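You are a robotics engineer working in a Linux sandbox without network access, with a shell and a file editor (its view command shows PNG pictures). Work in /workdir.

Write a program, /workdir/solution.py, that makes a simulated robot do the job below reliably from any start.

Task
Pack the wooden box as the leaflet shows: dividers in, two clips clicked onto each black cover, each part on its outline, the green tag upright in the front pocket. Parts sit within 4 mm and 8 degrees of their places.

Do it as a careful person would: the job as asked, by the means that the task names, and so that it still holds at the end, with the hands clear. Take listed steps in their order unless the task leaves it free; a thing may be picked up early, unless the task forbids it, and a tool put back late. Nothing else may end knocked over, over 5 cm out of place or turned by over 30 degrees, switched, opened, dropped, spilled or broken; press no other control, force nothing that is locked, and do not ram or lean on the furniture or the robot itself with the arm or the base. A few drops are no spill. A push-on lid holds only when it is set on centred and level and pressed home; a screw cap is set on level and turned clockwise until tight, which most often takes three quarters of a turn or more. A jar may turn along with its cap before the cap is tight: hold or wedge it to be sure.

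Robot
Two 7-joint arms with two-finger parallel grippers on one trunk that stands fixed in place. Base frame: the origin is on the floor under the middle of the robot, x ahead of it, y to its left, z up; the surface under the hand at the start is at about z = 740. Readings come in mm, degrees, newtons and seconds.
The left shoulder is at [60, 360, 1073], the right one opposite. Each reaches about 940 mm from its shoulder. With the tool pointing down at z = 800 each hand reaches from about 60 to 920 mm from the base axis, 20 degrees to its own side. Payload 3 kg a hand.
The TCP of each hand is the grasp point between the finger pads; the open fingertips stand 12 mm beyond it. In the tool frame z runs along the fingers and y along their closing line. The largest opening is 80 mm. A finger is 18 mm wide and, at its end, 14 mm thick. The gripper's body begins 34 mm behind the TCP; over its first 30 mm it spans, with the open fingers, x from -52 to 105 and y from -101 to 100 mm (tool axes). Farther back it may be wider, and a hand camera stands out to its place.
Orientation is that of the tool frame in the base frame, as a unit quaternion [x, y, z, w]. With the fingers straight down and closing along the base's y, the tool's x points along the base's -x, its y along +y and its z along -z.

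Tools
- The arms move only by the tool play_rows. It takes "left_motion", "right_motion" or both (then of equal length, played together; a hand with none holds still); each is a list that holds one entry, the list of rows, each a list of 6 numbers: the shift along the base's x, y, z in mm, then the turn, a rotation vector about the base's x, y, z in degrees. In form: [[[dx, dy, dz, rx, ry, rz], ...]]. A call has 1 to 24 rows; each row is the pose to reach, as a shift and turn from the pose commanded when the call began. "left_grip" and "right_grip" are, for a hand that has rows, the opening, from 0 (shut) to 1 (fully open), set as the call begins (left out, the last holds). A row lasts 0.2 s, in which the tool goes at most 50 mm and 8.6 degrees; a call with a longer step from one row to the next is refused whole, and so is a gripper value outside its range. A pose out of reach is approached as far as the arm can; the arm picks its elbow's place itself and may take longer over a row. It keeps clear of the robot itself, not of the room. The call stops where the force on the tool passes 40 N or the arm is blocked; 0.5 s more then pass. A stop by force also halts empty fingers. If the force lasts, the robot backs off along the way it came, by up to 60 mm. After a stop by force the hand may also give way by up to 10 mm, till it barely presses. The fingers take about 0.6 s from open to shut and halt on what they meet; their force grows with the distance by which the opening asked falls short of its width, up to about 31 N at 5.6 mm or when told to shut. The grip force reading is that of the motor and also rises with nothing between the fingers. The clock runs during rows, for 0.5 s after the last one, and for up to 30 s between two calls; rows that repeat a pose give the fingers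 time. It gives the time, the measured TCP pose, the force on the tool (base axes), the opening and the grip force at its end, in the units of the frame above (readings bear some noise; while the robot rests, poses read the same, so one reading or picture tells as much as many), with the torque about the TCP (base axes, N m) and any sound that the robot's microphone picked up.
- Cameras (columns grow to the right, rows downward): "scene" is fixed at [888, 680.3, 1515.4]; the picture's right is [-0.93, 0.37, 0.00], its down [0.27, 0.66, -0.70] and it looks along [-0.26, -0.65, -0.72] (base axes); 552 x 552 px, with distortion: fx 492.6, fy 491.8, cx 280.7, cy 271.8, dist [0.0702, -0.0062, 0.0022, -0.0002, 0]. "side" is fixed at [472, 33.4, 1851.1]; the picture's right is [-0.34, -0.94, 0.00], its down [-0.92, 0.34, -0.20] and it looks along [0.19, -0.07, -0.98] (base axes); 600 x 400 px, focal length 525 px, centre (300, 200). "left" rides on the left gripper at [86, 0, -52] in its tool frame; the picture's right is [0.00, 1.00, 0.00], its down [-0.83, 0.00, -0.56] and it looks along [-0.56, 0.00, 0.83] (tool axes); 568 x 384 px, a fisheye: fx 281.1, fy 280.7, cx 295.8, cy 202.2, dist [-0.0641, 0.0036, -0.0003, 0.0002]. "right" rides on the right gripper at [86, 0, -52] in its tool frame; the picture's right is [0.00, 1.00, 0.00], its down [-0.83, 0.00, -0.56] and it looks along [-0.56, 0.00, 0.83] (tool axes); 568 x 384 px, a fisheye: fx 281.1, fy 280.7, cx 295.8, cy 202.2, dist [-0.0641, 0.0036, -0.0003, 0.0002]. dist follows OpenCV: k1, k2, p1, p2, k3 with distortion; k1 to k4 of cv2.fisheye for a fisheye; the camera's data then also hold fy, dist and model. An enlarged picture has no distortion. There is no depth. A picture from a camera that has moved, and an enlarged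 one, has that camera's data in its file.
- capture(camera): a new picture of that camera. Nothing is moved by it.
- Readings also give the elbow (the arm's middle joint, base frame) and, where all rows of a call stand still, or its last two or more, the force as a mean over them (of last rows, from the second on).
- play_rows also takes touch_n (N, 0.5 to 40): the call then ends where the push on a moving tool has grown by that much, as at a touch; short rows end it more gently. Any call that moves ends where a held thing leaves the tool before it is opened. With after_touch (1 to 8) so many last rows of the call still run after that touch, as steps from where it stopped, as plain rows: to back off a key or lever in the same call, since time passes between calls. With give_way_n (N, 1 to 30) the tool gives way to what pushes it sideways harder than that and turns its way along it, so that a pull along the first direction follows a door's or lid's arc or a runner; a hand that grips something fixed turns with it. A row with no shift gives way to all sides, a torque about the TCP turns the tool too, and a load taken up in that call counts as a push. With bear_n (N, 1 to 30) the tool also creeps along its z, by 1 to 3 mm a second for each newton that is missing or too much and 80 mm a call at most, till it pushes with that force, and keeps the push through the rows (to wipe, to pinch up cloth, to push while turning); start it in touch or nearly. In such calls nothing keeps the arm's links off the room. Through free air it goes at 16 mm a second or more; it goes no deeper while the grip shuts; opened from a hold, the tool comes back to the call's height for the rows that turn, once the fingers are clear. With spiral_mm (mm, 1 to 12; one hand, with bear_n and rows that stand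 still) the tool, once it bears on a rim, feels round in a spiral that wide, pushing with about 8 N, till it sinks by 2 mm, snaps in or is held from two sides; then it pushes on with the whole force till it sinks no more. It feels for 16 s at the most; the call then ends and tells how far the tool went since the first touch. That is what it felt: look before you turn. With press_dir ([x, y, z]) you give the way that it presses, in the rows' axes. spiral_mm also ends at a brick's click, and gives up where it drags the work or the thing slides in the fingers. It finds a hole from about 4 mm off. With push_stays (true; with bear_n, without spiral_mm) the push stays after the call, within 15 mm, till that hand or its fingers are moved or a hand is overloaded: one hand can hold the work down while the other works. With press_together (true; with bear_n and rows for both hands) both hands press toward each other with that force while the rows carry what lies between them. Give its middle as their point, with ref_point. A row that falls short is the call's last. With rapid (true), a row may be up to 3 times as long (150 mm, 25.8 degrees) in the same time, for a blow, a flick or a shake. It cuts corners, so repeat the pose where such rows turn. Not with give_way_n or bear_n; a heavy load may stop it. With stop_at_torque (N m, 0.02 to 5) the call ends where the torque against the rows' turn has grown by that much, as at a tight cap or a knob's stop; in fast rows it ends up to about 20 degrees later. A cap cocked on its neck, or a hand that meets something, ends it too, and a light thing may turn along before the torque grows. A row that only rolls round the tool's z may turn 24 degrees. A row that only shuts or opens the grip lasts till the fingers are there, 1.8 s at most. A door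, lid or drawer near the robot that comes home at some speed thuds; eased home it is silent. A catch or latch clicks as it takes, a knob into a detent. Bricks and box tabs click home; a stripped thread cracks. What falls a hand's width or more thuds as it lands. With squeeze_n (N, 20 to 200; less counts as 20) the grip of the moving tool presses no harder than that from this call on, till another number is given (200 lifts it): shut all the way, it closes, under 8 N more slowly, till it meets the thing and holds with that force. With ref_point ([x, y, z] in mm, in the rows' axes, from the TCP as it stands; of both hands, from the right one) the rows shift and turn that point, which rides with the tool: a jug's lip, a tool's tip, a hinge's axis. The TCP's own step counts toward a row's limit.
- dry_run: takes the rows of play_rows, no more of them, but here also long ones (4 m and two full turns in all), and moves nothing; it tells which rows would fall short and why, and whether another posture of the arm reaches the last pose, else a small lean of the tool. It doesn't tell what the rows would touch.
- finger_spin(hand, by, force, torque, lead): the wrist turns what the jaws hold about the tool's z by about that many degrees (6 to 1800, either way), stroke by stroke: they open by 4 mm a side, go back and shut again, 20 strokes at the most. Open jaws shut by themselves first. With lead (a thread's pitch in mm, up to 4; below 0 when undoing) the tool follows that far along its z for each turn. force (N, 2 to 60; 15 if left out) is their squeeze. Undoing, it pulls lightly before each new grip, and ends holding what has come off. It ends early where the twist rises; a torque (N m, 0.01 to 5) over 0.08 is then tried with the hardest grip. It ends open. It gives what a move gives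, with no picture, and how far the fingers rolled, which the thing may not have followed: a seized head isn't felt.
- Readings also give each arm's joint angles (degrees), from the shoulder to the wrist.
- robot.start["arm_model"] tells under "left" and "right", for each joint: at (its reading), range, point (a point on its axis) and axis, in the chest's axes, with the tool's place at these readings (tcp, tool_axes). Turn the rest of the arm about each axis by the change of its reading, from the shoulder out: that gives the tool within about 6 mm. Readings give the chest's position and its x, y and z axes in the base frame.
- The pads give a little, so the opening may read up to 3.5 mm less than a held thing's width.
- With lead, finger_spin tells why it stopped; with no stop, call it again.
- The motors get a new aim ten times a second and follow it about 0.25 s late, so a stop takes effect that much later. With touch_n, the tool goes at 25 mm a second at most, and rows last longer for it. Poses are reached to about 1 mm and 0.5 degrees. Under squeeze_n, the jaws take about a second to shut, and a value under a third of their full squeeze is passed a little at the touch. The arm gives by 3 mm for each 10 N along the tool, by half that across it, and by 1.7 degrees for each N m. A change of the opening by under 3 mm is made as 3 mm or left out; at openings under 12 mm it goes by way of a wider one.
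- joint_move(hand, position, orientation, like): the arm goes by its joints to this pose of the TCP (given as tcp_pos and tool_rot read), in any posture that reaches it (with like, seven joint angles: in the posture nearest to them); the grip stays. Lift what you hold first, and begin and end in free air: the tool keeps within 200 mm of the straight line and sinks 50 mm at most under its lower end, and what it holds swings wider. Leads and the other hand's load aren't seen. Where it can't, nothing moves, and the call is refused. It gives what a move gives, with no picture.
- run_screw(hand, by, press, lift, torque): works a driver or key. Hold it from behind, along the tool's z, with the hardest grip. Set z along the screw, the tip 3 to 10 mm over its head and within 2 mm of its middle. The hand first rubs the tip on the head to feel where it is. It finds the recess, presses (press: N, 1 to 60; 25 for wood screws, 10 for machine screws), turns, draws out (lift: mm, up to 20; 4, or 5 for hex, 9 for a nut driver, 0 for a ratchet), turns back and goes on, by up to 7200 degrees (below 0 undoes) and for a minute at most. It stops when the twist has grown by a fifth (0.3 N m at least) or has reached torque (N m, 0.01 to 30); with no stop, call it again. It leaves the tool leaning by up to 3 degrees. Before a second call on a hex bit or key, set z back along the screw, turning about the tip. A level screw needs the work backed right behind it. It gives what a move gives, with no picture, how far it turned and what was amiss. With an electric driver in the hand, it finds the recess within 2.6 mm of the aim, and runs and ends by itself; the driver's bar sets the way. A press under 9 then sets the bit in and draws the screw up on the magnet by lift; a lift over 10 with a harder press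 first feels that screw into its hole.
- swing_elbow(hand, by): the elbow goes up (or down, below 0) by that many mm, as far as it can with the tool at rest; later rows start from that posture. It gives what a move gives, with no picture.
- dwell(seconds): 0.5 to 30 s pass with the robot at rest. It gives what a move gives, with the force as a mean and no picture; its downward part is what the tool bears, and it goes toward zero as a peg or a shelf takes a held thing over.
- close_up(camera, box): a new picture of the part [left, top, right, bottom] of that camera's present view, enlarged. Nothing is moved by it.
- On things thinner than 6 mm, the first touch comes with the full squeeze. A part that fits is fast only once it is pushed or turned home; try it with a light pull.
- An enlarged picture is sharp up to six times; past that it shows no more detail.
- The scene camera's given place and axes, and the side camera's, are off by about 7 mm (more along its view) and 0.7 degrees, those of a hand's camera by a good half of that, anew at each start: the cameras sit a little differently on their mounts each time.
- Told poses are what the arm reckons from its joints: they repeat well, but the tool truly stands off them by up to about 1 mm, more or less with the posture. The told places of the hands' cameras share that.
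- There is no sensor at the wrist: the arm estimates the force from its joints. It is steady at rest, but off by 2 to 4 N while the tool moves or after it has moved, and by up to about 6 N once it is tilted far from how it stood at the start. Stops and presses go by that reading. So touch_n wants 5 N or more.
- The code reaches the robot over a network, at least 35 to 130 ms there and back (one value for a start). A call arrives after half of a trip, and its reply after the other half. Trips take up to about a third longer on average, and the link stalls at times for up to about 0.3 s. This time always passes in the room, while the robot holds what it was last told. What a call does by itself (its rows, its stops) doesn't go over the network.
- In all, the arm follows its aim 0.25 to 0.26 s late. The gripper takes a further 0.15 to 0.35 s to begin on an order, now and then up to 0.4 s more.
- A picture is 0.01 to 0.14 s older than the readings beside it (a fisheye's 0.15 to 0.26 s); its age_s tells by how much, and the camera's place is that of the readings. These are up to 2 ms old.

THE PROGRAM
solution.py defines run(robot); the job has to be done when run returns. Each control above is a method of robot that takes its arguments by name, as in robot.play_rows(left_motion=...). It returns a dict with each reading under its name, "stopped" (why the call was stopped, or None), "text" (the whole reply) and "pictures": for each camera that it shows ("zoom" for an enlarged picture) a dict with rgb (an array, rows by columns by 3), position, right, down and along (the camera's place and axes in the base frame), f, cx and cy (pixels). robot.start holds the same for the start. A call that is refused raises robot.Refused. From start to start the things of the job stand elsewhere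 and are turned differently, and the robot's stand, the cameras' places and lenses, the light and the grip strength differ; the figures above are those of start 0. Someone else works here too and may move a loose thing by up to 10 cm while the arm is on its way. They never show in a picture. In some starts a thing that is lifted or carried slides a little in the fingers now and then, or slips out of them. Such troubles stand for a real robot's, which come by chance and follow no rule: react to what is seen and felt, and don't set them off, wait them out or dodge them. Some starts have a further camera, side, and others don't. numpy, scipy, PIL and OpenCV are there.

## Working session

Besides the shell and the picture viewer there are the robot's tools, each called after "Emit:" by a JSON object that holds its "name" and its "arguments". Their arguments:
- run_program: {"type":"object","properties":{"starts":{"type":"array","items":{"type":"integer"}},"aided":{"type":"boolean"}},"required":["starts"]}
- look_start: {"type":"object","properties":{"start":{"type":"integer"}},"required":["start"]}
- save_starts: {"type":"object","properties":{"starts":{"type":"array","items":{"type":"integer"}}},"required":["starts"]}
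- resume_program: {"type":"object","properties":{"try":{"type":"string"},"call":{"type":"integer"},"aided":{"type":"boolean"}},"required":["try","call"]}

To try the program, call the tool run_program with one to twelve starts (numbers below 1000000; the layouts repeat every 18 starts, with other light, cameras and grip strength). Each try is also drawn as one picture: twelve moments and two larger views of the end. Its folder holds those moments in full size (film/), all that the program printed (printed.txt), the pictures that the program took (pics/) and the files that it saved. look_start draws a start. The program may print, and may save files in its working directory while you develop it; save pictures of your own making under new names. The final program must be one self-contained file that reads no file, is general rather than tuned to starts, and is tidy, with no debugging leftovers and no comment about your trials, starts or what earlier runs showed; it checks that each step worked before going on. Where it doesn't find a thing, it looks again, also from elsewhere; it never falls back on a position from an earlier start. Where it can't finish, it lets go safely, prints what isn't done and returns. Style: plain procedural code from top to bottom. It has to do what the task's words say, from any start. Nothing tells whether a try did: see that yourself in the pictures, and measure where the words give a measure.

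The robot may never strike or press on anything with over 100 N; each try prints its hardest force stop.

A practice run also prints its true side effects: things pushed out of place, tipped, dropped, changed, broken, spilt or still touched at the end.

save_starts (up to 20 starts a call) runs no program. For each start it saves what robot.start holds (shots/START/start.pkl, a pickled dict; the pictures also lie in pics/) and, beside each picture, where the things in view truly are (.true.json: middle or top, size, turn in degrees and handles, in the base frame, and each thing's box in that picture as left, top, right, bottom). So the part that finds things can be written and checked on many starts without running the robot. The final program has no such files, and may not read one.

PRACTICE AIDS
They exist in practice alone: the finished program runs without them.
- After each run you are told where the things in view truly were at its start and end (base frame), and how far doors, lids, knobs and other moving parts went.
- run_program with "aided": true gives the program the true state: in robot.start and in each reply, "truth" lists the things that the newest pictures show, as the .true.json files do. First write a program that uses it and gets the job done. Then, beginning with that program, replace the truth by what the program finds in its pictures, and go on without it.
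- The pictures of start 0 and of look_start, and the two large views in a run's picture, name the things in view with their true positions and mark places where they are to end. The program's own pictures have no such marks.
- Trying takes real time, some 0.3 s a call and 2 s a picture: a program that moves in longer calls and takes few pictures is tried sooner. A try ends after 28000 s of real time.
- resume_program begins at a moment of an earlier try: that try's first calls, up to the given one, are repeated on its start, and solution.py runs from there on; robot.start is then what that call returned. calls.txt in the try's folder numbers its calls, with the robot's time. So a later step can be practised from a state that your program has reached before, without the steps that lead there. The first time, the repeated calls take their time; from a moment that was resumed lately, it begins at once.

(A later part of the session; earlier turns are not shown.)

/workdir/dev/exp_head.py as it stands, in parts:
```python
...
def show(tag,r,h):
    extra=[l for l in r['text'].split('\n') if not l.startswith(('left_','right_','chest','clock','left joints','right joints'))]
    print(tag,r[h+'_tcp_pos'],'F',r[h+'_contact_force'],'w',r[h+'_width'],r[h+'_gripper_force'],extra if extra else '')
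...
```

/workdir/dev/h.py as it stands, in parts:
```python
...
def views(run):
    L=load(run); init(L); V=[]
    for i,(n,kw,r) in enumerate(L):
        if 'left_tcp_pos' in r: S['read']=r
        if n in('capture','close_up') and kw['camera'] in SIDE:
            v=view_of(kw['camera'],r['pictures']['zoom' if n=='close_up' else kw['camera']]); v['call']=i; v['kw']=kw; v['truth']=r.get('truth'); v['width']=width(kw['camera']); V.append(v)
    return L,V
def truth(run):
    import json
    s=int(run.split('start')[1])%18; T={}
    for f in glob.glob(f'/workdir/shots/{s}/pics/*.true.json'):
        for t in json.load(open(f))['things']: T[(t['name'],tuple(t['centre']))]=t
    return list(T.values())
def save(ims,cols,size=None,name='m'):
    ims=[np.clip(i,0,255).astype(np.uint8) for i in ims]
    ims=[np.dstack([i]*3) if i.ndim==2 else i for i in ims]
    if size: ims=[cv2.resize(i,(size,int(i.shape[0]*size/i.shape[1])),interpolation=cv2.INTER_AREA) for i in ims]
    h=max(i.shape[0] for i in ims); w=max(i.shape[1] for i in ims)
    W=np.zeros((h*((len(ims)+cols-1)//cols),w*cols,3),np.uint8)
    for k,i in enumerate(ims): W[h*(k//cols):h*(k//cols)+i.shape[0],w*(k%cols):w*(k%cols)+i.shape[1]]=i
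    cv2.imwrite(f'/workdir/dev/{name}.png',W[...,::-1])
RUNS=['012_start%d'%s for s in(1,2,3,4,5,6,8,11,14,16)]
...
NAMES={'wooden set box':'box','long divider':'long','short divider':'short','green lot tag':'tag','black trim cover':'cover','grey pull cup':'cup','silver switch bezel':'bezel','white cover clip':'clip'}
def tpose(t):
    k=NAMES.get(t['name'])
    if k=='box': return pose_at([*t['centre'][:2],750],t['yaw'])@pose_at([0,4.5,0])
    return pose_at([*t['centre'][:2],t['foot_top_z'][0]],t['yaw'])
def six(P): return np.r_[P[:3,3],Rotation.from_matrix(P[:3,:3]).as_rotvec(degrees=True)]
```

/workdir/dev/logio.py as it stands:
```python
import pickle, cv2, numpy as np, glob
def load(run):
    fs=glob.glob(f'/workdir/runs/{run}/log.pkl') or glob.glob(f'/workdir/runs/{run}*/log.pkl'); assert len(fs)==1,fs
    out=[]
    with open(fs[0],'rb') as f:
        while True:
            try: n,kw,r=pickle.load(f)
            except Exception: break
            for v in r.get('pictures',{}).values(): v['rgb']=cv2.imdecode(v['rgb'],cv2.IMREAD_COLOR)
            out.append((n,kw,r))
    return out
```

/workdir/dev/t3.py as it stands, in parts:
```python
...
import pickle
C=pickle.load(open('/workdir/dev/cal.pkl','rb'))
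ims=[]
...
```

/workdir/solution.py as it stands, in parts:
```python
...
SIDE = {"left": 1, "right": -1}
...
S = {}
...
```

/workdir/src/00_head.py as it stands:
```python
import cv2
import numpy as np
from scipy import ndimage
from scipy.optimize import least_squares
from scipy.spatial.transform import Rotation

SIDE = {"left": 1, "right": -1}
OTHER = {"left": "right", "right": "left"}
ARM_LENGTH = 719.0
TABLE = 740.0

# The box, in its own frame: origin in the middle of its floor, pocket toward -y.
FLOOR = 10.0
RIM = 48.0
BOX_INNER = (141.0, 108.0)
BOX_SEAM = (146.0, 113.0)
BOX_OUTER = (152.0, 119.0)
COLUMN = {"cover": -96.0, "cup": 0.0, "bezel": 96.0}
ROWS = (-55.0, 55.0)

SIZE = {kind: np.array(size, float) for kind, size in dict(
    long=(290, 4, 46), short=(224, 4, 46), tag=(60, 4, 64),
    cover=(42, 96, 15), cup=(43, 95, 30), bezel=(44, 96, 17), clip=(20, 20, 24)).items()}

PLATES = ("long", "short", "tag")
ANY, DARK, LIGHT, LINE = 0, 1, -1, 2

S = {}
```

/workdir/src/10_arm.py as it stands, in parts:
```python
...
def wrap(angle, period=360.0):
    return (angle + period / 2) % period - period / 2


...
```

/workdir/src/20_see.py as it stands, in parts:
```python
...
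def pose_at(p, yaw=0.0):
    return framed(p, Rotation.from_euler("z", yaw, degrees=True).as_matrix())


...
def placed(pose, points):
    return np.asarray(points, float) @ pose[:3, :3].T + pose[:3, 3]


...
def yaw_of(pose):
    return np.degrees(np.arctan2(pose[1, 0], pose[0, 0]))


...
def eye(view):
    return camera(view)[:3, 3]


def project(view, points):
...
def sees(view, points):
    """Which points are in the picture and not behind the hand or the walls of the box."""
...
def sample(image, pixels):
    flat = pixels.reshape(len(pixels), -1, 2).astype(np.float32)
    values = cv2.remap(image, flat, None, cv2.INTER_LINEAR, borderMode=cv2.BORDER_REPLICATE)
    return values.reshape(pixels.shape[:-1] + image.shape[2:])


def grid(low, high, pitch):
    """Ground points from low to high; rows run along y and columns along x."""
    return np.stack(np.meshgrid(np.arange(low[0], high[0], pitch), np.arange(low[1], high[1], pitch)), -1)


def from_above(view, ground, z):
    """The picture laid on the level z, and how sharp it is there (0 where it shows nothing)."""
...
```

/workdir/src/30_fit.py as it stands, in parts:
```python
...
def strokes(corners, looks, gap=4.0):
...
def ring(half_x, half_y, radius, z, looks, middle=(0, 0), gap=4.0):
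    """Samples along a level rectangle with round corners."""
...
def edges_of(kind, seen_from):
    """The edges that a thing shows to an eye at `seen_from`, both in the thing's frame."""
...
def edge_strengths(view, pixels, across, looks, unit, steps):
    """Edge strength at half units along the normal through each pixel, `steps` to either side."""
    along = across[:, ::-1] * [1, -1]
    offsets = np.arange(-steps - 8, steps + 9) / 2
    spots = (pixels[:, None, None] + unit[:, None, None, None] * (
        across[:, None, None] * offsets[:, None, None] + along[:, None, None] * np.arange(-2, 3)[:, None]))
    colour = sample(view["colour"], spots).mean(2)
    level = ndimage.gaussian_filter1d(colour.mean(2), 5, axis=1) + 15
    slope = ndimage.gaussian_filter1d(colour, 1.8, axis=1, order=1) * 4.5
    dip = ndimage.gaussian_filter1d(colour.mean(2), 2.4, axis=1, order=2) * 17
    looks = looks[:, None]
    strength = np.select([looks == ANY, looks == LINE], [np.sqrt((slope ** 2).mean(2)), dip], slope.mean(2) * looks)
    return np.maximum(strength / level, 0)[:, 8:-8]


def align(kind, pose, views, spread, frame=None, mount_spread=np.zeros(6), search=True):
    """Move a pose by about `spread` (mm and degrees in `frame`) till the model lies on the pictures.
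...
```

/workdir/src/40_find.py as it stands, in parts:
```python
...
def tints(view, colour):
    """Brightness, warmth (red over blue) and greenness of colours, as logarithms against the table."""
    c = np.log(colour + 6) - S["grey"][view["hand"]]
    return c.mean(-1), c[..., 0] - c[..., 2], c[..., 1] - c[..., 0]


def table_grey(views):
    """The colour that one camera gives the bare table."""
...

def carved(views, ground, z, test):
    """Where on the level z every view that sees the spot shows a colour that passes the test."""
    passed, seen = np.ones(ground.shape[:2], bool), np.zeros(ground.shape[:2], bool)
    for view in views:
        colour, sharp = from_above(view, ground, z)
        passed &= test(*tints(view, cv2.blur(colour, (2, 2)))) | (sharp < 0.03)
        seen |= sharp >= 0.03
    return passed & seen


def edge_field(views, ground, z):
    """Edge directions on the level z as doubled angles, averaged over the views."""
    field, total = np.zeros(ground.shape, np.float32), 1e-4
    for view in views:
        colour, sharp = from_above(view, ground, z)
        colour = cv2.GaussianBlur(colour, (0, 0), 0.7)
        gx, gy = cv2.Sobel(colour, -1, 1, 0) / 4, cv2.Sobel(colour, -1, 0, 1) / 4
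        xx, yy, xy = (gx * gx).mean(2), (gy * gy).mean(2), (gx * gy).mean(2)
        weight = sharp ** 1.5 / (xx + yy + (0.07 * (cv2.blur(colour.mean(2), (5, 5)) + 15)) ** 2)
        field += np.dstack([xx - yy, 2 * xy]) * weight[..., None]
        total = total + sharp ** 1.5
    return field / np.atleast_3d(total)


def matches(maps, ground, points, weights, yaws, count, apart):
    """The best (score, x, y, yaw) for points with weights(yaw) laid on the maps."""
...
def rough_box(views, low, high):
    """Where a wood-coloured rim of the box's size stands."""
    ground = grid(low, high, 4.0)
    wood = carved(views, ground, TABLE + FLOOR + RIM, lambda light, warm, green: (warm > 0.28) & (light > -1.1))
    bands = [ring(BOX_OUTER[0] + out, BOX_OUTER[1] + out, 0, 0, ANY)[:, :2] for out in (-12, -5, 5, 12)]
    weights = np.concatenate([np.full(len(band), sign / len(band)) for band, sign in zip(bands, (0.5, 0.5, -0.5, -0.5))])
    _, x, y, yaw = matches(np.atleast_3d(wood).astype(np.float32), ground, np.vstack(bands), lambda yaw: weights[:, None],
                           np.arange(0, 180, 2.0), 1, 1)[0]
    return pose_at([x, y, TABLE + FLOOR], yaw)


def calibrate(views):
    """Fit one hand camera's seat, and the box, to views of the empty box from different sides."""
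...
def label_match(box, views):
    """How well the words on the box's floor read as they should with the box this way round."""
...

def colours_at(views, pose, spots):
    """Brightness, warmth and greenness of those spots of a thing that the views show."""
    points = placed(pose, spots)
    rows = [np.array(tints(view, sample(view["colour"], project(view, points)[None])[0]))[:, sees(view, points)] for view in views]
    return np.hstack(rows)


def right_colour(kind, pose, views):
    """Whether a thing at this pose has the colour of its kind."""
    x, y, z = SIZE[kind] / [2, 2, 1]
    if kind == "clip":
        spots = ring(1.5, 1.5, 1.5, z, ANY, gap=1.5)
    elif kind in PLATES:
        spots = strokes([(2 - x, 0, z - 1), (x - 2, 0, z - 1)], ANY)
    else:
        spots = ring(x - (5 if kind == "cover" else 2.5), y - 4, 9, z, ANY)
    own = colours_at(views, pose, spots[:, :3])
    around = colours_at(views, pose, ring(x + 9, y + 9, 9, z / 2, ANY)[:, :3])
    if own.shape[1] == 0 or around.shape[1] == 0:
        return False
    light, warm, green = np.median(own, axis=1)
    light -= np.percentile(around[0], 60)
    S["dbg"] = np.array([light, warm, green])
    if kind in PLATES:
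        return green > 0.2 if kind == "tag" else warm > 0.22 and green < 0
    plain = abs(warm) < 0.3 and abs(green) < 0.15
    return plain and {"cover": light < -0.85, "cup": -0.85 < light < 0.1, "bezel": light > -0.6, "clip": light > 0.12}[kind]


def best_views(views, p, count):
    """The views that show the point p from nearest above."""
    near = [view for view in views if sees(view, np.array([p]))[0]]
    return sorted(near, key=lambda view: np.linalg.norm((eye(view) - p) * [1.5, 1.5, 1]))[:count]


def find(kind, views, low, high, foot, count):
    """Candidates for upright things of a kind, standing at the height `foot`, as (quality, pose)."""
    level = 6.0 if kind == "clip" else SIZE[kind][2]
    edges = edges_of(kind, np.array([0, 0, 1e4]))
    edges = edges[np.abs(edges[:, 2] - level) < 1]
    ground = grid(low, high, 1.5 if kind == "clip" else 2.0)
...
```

View /workdir/dev/m.png

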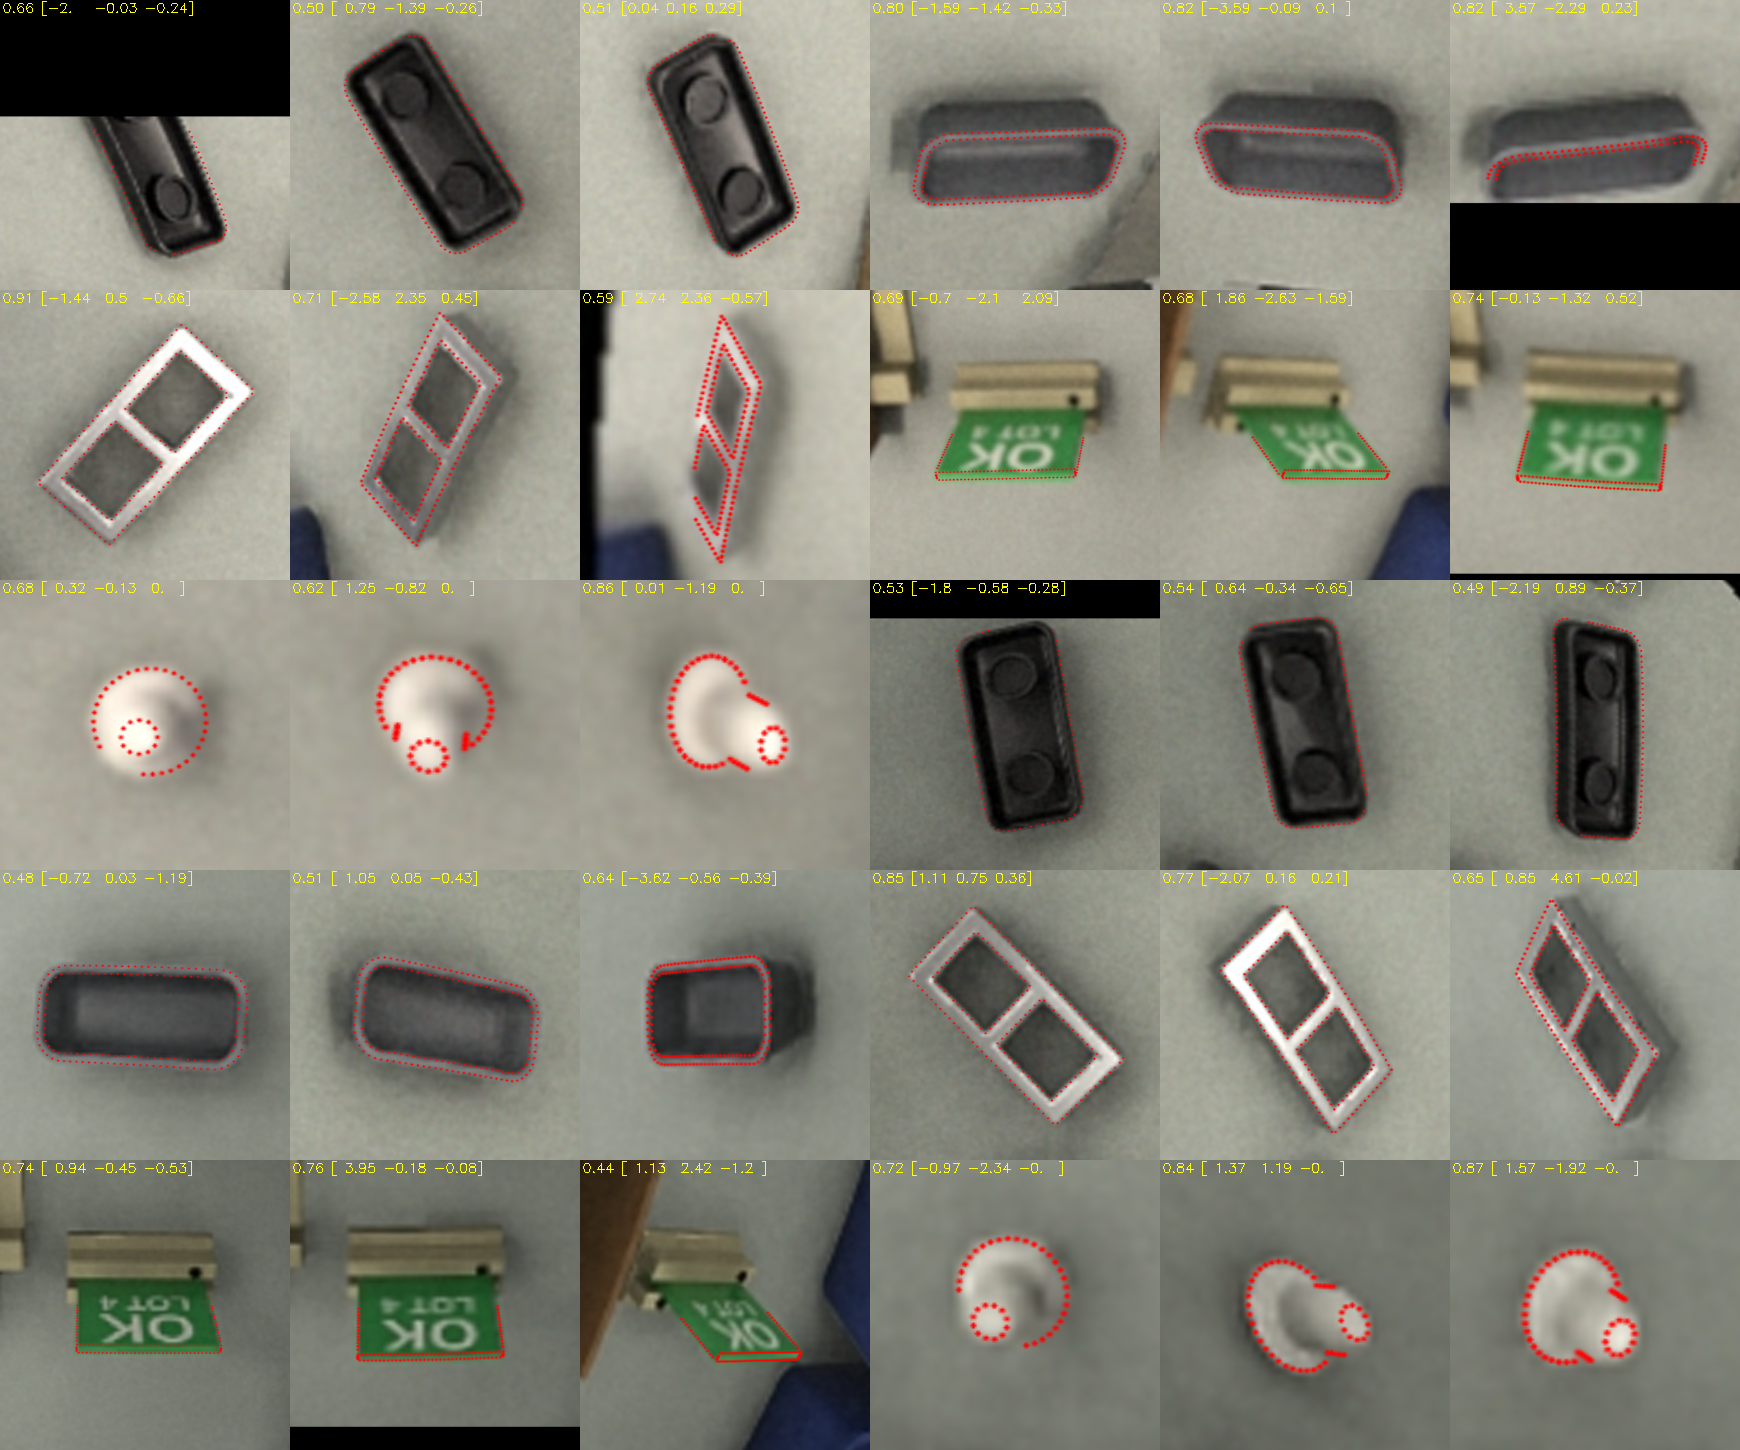

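```bash
cd /workdir && python - <<'E'
p='/workdir/src/30_fit.py'
s=open(p).read()
s=s.replace("level = ndimage.gaussian_filter1d(colour.mean(2), 5, axis=1) + 15","level = ndimage.uniform_filter1d(colour.mean(2), 33, axis=1, mode=\"wrap\") + 15")
open(p,'w').write(s)
E
cat > dev/t.py <<'E'
from h import *
import pickle
C={}
for run in RUNS:
  for mode in(0,1):
    L,V=views(run); T=truth(run)
    B=tpose([t for t in T if 'box' in t['name']][0])
    SV=[v for v in V if v.get('model')]
    S['grey']={h:table_grey([v for v in SV if v['hand']==h]) for h in SIDE}
    b=rough_box(SV,(300,-650),(1000,650)); 
    if abs(wrap(yaw_of(b)-yaw_of(B)))>90: b=b@pose_at([0,0,0],180)
    S['box']=b; out=[]
    for h in SIDE:
        VV=[v for v in V if v['hand']==h and v['kw'].get('box',[0])[0]==136]
        W=best_views([v for v in SV if v['hand']==h],b[:3,3],2)
        ok=calibrate(VV+W*mode); b=S['box']
        out+=[six(np.linalg.inv(B)@b)[[0,1,5]]]
        if mode and run in RUNS[2:6]: print('     ',h,[ (round(align('box',b,[v],[2,2,2,0,0,1])[1],2), six(np.linalg.inv(b)@align('box',b,[v],[2,2,2,0,0,1])[0])[[0,1,2,5]].round(1).tolist()) for v in VV+W].__repr__().replace('np.float64',''))
    E=[]
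    for t in T:
        k=NAMES.get(t['name'])
        if k in('cover','bezel','clip'):
            P=tpose(t)
            for v in best_views(SV,P[:3,3]+[0,0,20],2):
                p,q,s=align(k,P,[v],[2,2,0,0,0,1.5*(k!='clip')]); E.append([np.linalg.norm((p-P)[:2,3]),q])
    print(run,mode,ok,*out,'parts err med/max',np.median(E,0),np.max(E,0)[0].round(1))
    C[run]=dict(mount=S['mount'],box=S['box'],grey=S['grey'])
pickle.dump(C,open('/workdir/dev/cal.pkl','wb'))
E
cd dev && python t.py
```

```text
012_start1 0 True [ 0.39  0.7  -0.36] [ 0.15  0.81 -0.68] parts err med/max [1.09 0.75] 3.7
012_start1 1 True [ 0.44  0.67 -0.28] [ 0.15  0.88 -0.32] parts err med/max [0.8  0.75] 2.6
012_start2 0 True [ 0.49  0.31 -0.2 ] [ 0.44  0.26 -0.6 ] parts err med/max [1.35 0.78] 4.6
012_start2 1 True [ 0.42  0.34 -0.19] [ 0.51  0.27 -0.61] parts err med/max [1.17 0.78] 4.8
012_start3 0 True [-0.38  0.06 -0.17] [-0.08  0.44 -0.59] parts err med/max [1.47 0.76] 4.4
      left [((0.9), [-0.1, -0.4, 0.1, 0.0]), ((0.94), [0.1, 0.1, 0.0, -0.0]), ((0.87), [0.1, 0.2, -0.1, -0.0]), ((0.79), [-0.7, -0.0, -1.1, -0.0]), ((0.51), [-0.0, -0.8, -0.8, -0.1])]
      right [((0.93), [0.2, -0.2, 0.1, -0.0]), ((0.92), [0.0, 0.0, 0.0, 0.0]), ((0.86), [-0.1, 0.0, 0.2, -0.0]), ((0.85), [-0.2, 0.2, -0.0, -0.0]), ((0.73), [-0.5, 0.4, -0.4, -0.1])]
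012_start3 1 True [-0.4   0.04 -0.09] [-0.04  0.53 -0.28] parts err med/max [1.08 0.76] 3.5
012_start4 0 True [ 0.6  -0.06  0.01] [ 0.89 -0.11 -0.19] parts err med/max [1.06 0.8 ] 2.5
      left [((0.89), [0.1, 0.1, 0.1, 0.0]), ((0.9), [0.0, 0.0, -0.0, 0.0]), ((0.9), [-0.0, 0.1, 0.1, -0.0]), ((0.91), [0.1, -0.7, -1.1, 0.0]), ((0.85), [-0.2, -0.4, -0.0, -0.0])]
      right [((0.91), [-0.0, 0.0, 0.1, -0.0]), ((0.88), [-0.0, -0.0, 0.1, 0.0]), ((0.92), [0.0, 0.0, -0.1, -0.0]), ((0.79), [0.1, 0.0, -0.3, -0.0]), ((0.65), [-0.1, -0.7, 0.3, -0.0])]
012_start4 1 True [ 0.64 -0.11 -0.12] [ 0.89 -0.13 -0.34] parts err med/max [0.79 0.8 ] 2.7
012_start5 0 True [ 0.49  0.91 -0.4 ] [ 0.5   0.61 -0.35] parts err med/max [0.78 0.78] 2.0
      left [((0.93), [-0.1, 0.1, -0.0, 0.0]), ((0.92), [-0.0, 0.0, 0.2, -0.0]), ((0.92), [-0.1, 0.0, -0.0, -0.0]), ((0.86), [0.8, -0.0, -0.9, -0.0]), ((0.79), [0.4, -0.9, -0.1, -0.1])]
      right [((0.93), [0.1, 0.1, 0.0, -0.0]), ((0.92), [-0.1, 0.0, -0.1, 0.0]), ((0.91), [-0.0, -0.0, 0.0, -0.0]), ((0.86), [0.0, -0.2, 0.2, 0.1]), ((0.73), [0.3, -0.2, 0.3, -0.0])]
012_start5 1 True [ 0.48  0.89 -0.31] [ 0.46  0.6  -0.27] parts err med/max [0.76 0.78] 1.7
012_start6 0 True [ 0.44 -0.06 -0.45] [-0.93 -0.28 -0.14] parts err med/max [1.92 0.77] 3.8
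      left [((0.93), [-0.2, -0.1, -0.2, 0.0]), ((0.92), [0.0, 0.1, 0.2, -0.0]), ((0.91), [-0.1, 0.1, -0.1, -0.0]), ((0.85), [0.7, 0.1, -0.6, -0.0]), ((0.77), [0.2, -0.1, 0.0, -0.1])]
      right [((0.94), [0.0, -0.3, 0.0, -0.0]), ((0.93), [0.0, 0.1, 0.0, 0.0]), ((0.9), [-0.0, 0.1, 0.0, -0.0]), ((0.81), [-0.1, 0.1, -0.3, 0.1]), ((0.58), [1.0, 1.2, -0.0, -0.1])]
012_start6 1 True [ 0.37 -0.05  0.28] [-0.96 -0.32  0.08] parts err med/max [0.74 0.77] 3.4
012_start8 0 True [ 1.06  0.19 -0.37] [0.24 0.26 0.03] parts err med/max [1.27 0.71] 3.8
012_start8 1 True [ 1.13  0.17 -0.24] [ 0.2   0.19 -0.51] parts err med/max [1.66 0.71] 5.3
012_start11 0 True [-0.23  0.59  0.37] [0.14 1.07 0.26] parts err med/max [1.48 0.79] 2.8
012_start11 1 True [-0.28  0.59  0.71] [0.18 1.11 0.41] parts err med/max [1.81 0.8 ] 2.7
012_start14 0 True [-0.59  0.14 -0.15] [-0.4   0.49 -0.43] parts err med/max [1.32 0.78] 2.5
012_start14 1 True [-0.57  0.14 -0.14] [-0.4   0.44 -0.34] parts err med/max [1.16 0.78] 2.5
012_start16 0 True [ 0.42  0.85 -1.03] [-0.35  1.14 -0.64] parts err med/max [1.62 0.79] 3.2
012_start16 1 True [-0.3   1.3  -0.25] [-0.43  1.07 -0.12] parts err med/max [1.37 0.79] 2.3
```

```bash
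cd /workdir
python - <<'E'
p='/workdir/src/40_find.py'
s=open(p).read()
a=s.index("def colours_at")
s=s[:a]+'''def colours_at(views, pose, spots):
    """Brightness, warmth and greenness of those spots of a thing that the views show."""
    points = placed(pose, spots)
    rows = [np.array(tints(view, sample(view["colour"], project(view, points)[None])[0]))[:, sees(view, points)] for view in views]
    return np.hstack(rows)


def coloured(kind, light, warm, green):
    """Whether a colour can belong to a thing of this kind."""
    if kind in PLATES:
        return green > 0.12 if kind == "tag" else (warm > 0.2) & (green < -0.1)
    return (np.abs(warm + 0.02) < 0.17) & (np.abs(green) < 0.12)


def right_colour(kind, pose, views):
    """Whether a thing at this pose has the colour of its kind and stands out as it should."""
    x, y, z = SIZE[kind] / [2, 2, 1]
    if kind == "clip":
        spots = ring(1.5, 1.5, 1.5, z, ANY, gap=1.5)
    elif kind in PLATES:
        spots = strokes([(2 - x, 0, z - 1), (x - 2, 0, z - 1)], ANY)
    else:
        spots = ring(x - (5 if kind == "cover" else 2.5), y - 4, 9, z, ANY)
    own = colours_at(views, pose, spots[:, :3])
    around = colours_at(views, pose, ring(x + 9, y + 9, 9, z / 2, ANY)[:, :3])
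    if own.shape[1] == 0 or around.shape[1] == 0:
        return False
    low, high = dict(cover=(-9, -0.95), cup=(-0.6, 0.35), bezel=(-0.6, 9), clip=(0.1, 9)).get(kind, (-9, 9))
    return coloured(kind, *np.median(own, axis=1)) and low < np.median(own[0]) - np.percentile(around[0], 60) < high


def best_views(views, p, count):
    """The views that show the point p from nearest above."""
    near = [view for view in views if sees(view, np.array([p]))[0]]
    return sorted(near, key=lambda view: np.linalg.norm((eye(view) - p) * [1.5, 1.5, 1]))[:count]


def covers(pose, half, points):
    """Which ground points lie in the rectangle of half sizes `half` round a pose."""
    return (np.abs((points[..., :2] - pose[:2, 3]) @ pose_at([0, 0, 0], yaw_of(pose))[:2, :2]) < half[:2]).all(-1)


def find(kind, views, low, high, foot, others):
    """Upright things of a kind that stand at the height `foot` clear of `others`: poses, the best first."""
    level = 6.0 if kind == "clip" else SIZE[kind][2]
    edges = edges_of(kind, np.array([0, 0, 1e4]))
    edges = edges[np.abs(edges[:, 2] - level) < 1]
    ground = grid(low, high, 1.5 if kind == "clip" else 2.0)
    taken = height_at(S["room"], ground) > 30
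    for pose, half in others:
        taken |= covers(pose, half, ground)
    colour = carved(views, ground, foot + level - (8 if kind in PLATES else 0), lambda *tint: coloured(kind, *tint))
    maps = np.dstack([edge_field(views, ground, foot + level), colour]).astype(np.float32) * ~taken[..., None]
    doubled = 2 * np.arctan2(edges[:, 4], edges[:, 3])
    beyond = np.array([(side * (SIZE[kind][0] / 2 + d), 0) for side in (-1, 1) for d in (10, 16, 22, 28) if kind in PLATES]).reshape(-1, 2)

    def weights(yaw):
        angles = doubled + np.radians(2 * yaw)
        return np.vstack([np.c_[-np.cos(angles), -np.sin(angles), np.ones(len(edges))] / len(edges), np.tile([0, 0, -0.05], (len(beyond), 1))])

    yaws = [0] if kind == "clip" else np.arange(0, 180, 1.5 if SIZE[kind][0] > 200 else 5.0)
    found = []
    for score, x, y, yaw in matches(maps, ground, np.vstack([edges[:, :2], beyond]), weights, yaws, 8, 18):
        near = best_views(views, [x, y, foot + level], 2)
        if score > 1.0 and near:
            spread = [8 if kind in PLATES else 2.5, 2.5, 0, 0, 0, 0 if kind == "clip" else 150 / SIZE[kind].max()]
            fits = [align(kind, pose_at([x, y, foot], yaw), [view], spread) for view in near]
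            pose, quality, _ = max(fits, key=lambda fit: fit[1] * fit[2])
            if right_colour(kind, pose, near):
                found.append((score - 1 + quality, pose, score - 1, quality))
    return sorted(found, key=lambda candidate: -candidate[0])


# ------------------------------------------------------------------ what stands in the way

def height_at(heights, points):
    cells = np.rint((points[..., :2] - MAP_LOW) / MAP_PITCH).astype(int)
    return heights[np.clip(cells[..., 1], 0, heights.shape[0] - 1), np.clip(cells[..., 0], 0, heights.shape[1] - 1)]


def map_room(views):
    """Heights over the table of the blue totes and of the leaflet, which leans away from the robot."""
    ground = grid(MAP_LOW, MAP_HIGH, MAP_PITCH)
    low, high = (ndimage.binary_opening(carved(views, ground, z, lambda light, warm, green: warm < -0.3), iterations=2)
                 for z in (TABLE, TABLE + TOTE))
    heights = TOTE * (ndimage.binary_dilation(low, iterations=5) & ndimage.binary_dilation(high))
    paper = carved(views, ground, TABLE, lambda light, warm, green: (green < -0.025) & (light > -0.25))
    paper &= ~covers(S["box"], np.array(BOX_OUTER) + 18, ground)
    white = carved(views, ground, TABLE, lambda light, warm, green: (light > 0.1) & (warm < 0.2))
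    labels, count = ndimage.label(ndimage.binary_opening(ndimage.binary_closing(paper, iterations=2), iterations=4))
    if count:
        sheet = labels == 1 + np.argmax(ndimage.sum(white, labels, np.arange(1, count + 1)))
        hull = cv2.fillConvexPoly(np.zeros(sheet.shape, np.uint8), cv2.convexHull(cv2.findNonZero(sheet.astype(np.uint8))), 1)
        depth = np.cumsum(np.maximum.accumulate(ndimage.binary_dilation(hull, iterations=2), axis=1), axis=1)
        heights = np.maximum(heights, depth * MAP_PITCH * LEAFLET_SLOPE)
    return heights
'''
open(p,'w').write(s)
p='/workdir/src/00_head.py'
s=open(p).read().replace("PLATES =","TOTE = 76.0\nLEAFLET_SLOPE = 1.25\nMAP_LOW, MAP_HIGH, MAP_PITCH = (200.0, -850.0), (1150.0, 850.0), 3.0\n\nPLATES =")
open(p,'w').write(s)
E
cat > dev/t2.py <<'E'
from h import *
import pickle
C=pickle.load(open('/workdir/dev/cal.pkl','rb'))
R={}; ims=[]
for run in RUNS:
    L,V=views(run); S.update(C[run]); T=[(NAMES[t['name']],tpose(t)) for t in truth(run) if t['name'] in NAMES]
    BV=[v for v in V if v['kw'].get('box',[0])[0]==136][3:]
    b=S['box']; a1=label_match(b,BV); S['box']=b@pose_at([0,0,0],180); a2=label_match(S['box'],BV); S['box']=b
    SV=[v for v in V if v.get('model')]
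    t0=time.time(); S['room']=map_room(SV)
    g=grid(MAP_LOW,MAP_HIGH,MAP_PITCH); A=[from_above(v,g,740) for v in SV]; im=sum(a[0]*(a[1]**2)[...,None] for a in A)/(sum(a[1]**2 for a in A)+1e-9)[...,None]
    for lv,col in((1,(255,0,0)),(77,(255,255,0))):
        m=S['room']>lv; im[m&~ndimage.binary_erosion(m)]=col
    others=[(b,np.array(BOX_OUTER)+3)]
    for kind,n in(('long',1),('short',2),('tag',1),('cover',2),('bezel',2),('cup',2),('clip',4)):
        F=find(kind,SV,(300,-750),(1000,650),746 if kind in PLATES else 740,others)
        hit=0; acc=0
        for tot,p,sc,q in F:
            if any(covers(o,h+SIZE[kind][:2].min()/2,p[:3,3]) for o,h in others[1:]): continue
            e=[(np.linalg.norm((P-p)[:2,3]),k,P) for k,P in T]; e.sort(key=lambda a:a[0])
            good=e[0][0]<8 and e[0][1]==kind
            if acc<n: acc+=1; hit+=good; others.append((p,SIZE[kind][:2]/2+(14 if kind in PLATES else 3))); cv2.circle(im,tuple(((p[:2,3]-MAP_LOW)/3).astype(int).tolist()),3,(0,255,0),-1)
            R.setdefault((kind,'TRUE' if good else 'on '+e[0][1] if e[0][0]<8 else 'false'),[]).append([tot,sc,q,e[0][0] if good else 0,abs(wrap(yaw_of(p)-yaw_of(e[0][2]),180)) if good and kind!='clip' else 0])
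        if hit!=n: print(run,kind,'hits',hit)
    ims.append(np.rot90(im,1)[:,::-1])
    print(run,'label %.1f %.1f'%(a1,a2),'%.1fs'%(time.time()-t0))
for k in sorted(R):
    a=np.array(R[k]); print(k,len(a),'max',a.max(0),'min',a.min(0)[:3])
save(ims,3)
E
cd dev && python t2.py
```

```text
012_start1 clip hits 3
012_start1 label 12.2 2.6 19.1s
012_start2 label 13.7 3.3 17.9s
012_start3 clip hits 3
012_start3 label 13.3 3.4 17.4s
012_start4 label 12.6 3.2 17.8s
012_start5 label 12.4 3.5 18.1s
012_start6 label 12.5 3.6 17.8s
012_start8 long hits 0
012_start8 short hits 0
012_start8 label 12.1 2.7 18.1s
012_start11 long hits 0
012_start11 short hits 0
012_start11 tag hits 0
012_start11 clip hits 3
012_start11 label 13.4 2.9 17.7s
012_start14 label 11.3 3.1 17.7s
012_start16 tag hits 0
012_start16 label 12.3 3.6 17.5s
('bezel', 'TRUE') 20 max [1.79 0.86 0.98 5.76 0.9 ] min [1.22 0.58 0.61]
('bezel', 'false') 8 max [1.11 0.44 0.72 0.   0.  ] min [0.71 0.34 0.3 ]
('bezel', 'on cup') 13 max [0.99 0.44 0.57 0.   0.  ] min [0.6  0.33 0.27]
('clip', 'TRUE') 37 max [1.74 0.84 0.97 2.31 0.  ] min [1.02 0.2  0.66]
('clip', 'false') 15 max [0.75 0.26 0.54 0.   0.  ] min [0.41 0.16 0.23]
('cover', 'TRUE') 20 max [1.88 0.92 1.   2.09 2.41] min [1.28 0.58 0.53]
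('cup', 'TRUE') 20 max [1.59 0.83 0.81 2.88 1.34] min [1.29 0.75 0.53]
('cup', 'false') 3 max [0.66 0.3  0.36 0.   0.  ] min [0.58 0.29 0.29]
('long', 'TRUE') 12 max [1.42 0.67 0.8  6.66 0.27] min [0.82 0.23 0.58]
('long', 'false') 41 max [1.24 0.38 0.91 0.   0.  ] min [0.57 0.22 0.29]
('long', 'on short') 4 max [0.78 0.27 0.53 0.   0.  ] min [0.56 0.24 0.32]
('short', 'TRUE') 16 max [1.57 0.73 0.88 2.24 0.36] min [1.3  0.6  0.62]
('short', 'false') 4 max [1.13 0.57 0.74 0.   0.  ] min [1.03 0.33 0.55]
('tag', 'TRUE') 10 max [1.45 0.63 0.81 3.66 1.35] min [1.11 0.41 0.65]
('tag', 'false') 18 max [1.24 0.62 0.8  0.   0.  ] min [0.34 0.05 0.24]
```

View /workdir/dev/m.png

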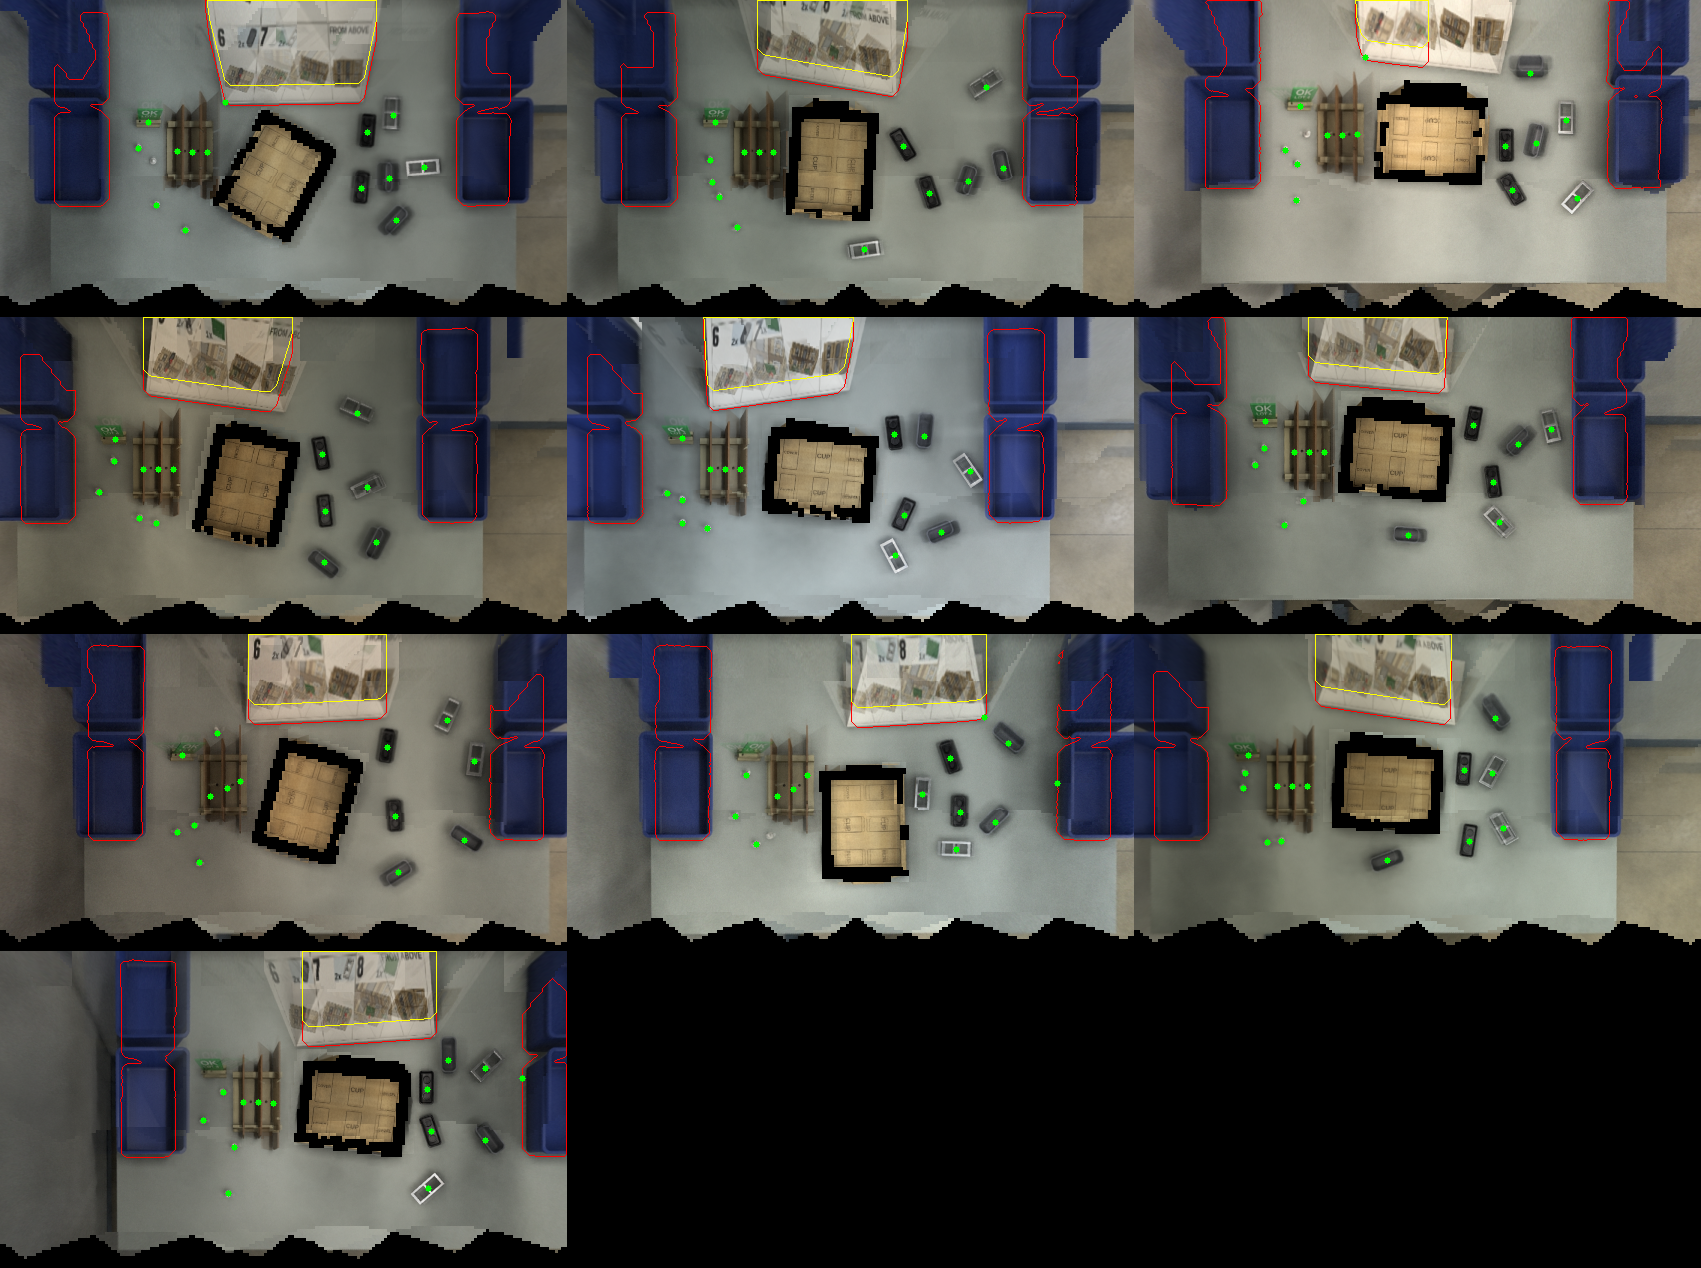

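```bash
cd /workdir && python - <<'E'
p='/workdir/src/40_find.py'
s=open(p).read()
a=s.index("def carved"); b=s.index("def edge_field")
s=s[:a]+'''def voted(views, ground, z, test):
    """For each spot on the level z, the share of the views that show a colour which passes the test."""
    passed, total = 0, 1e-4
    for view in views:
        colour, sharp = from_above(view, ground, z)
        passed = passed + sharp * test(*tints(view, cv2.blur(colour, (2, 2))))
        total = total + sharp
    return passed / total


'''+s[b:]
s=s.replace("wood = carved(","wood = voted(").replace("colour = carved(","colour = voted(")
s=s.replace("ndimage.binary_opening(carved(views, ground, z, lambda light, warm, green: warm < -0.3), iterations=2)","ndimage.binary_opening(voted(views, ground, z, lambda light, warm, green: warm < -0.3) > 0.75, iterations=2)")
a=s.index("    paper = carved("); b=s.index("        hull = cv2")
s=s[:a]+'''    paper = voted(views, ground, TABLE, lambda light, warm, green: (green < -0.025) & (light > 0) & (warm < 0.22)) > 0.4
    labels, count = ndimage.label(ndimage.binary_opening(ndimage.binary_closing(paper, iterations=3), iterations=2))
    if count:
        sheet = labels == 1 + np.argmax(np.bincount(labels.ravel())[1:])
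'''+s[b:]
s=s.replace('return green > 0.12 if kind == "tag" else','return (green > 0.2) & (warm > -0.4) if kind == "tag" else')
s=s.replace('height_at(S["room"], ground) > 30','height_at(S["room"], ground) > 0')
s=s.replace('''    maps = np.dstack([edge_field(views, ground, foot + level), colour])''','''    maps = np.dstack([edge_field(views, ground, foot + level), cv2.dilate(colour, np.ones((3, 3)))])''')
s=s.replace("if score > 1.0 and near","if score > 0.8 and near")
open(p,'w').write(s)
E
cd dev && python t2.py | grep -v label
```

```text
012_start8 short hits 1
012_start11 short hits 1
('bezel', 'TRUE') 20 max [1.79 0.86 0.98 5.76 0.9 ] min [1.22 0.58 0.61]
('bezel', 'false') 8 max [1.11 0.44 0.72 0.   0.  ] min [0.71 0.34 0.3 ]
('bezel', 'on cup') 13 max [0.99 0.44 0.57 0.   0.  ] min [0.6  0.33 0.27]
('clip', 'TRUE') 40 max [1.74 0.84 0.97 2.31 0.  ] min [1.15 0.44 0.66]
('clip', 'false') 2 max [0.46 0.2  0.26 0.   0.  ] min [0.43 0.19 0.24]
('cover', 'TRUE') 20 max [1.9  0.94 1.   2.09 2.41] min [1.34 0.81 0.53]
('cup', 'TRUE') 20 max [1.59 0.83 0.81 2.88 1.34] min [1.29 0.75 0.53]
('cup', 'false') 3 max [0.61 0.37 0.24 0.   0.  ] min [0.48 0.31 0.17]
('long', 'TRUE') 10 max [1.49 0.75 0.8  6.55 0.27] min [1.25 0.59 0.58]
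('long', 'false') 45 max [1.28 0.4  0.9  0.   0.  ] min [0.6  0.28 0.29]
('long', 'on short') 4 max [0.82 0.31 0.53 0.   0.  ] min [0.69 0.28 0.39]
('short', 'TRUE') 18 max [1.64 0.81 0.88 2.23 0.36] min [1.34 0.67 0.62]
('short', 'false') 8 max [1.26 0.7  0.56 0.   0.  ] min [0.52 0.22 0.3 ]
('tag', 'TRUE') 10 max [1.48 0.67 0.81 3.66 1.35] min [1.21 0.51 0.65]
('tag', 'false') 7 max [0.62 0.1  0.52 0.   0.  ] min [ 0.22 -0.19  0.35]
```

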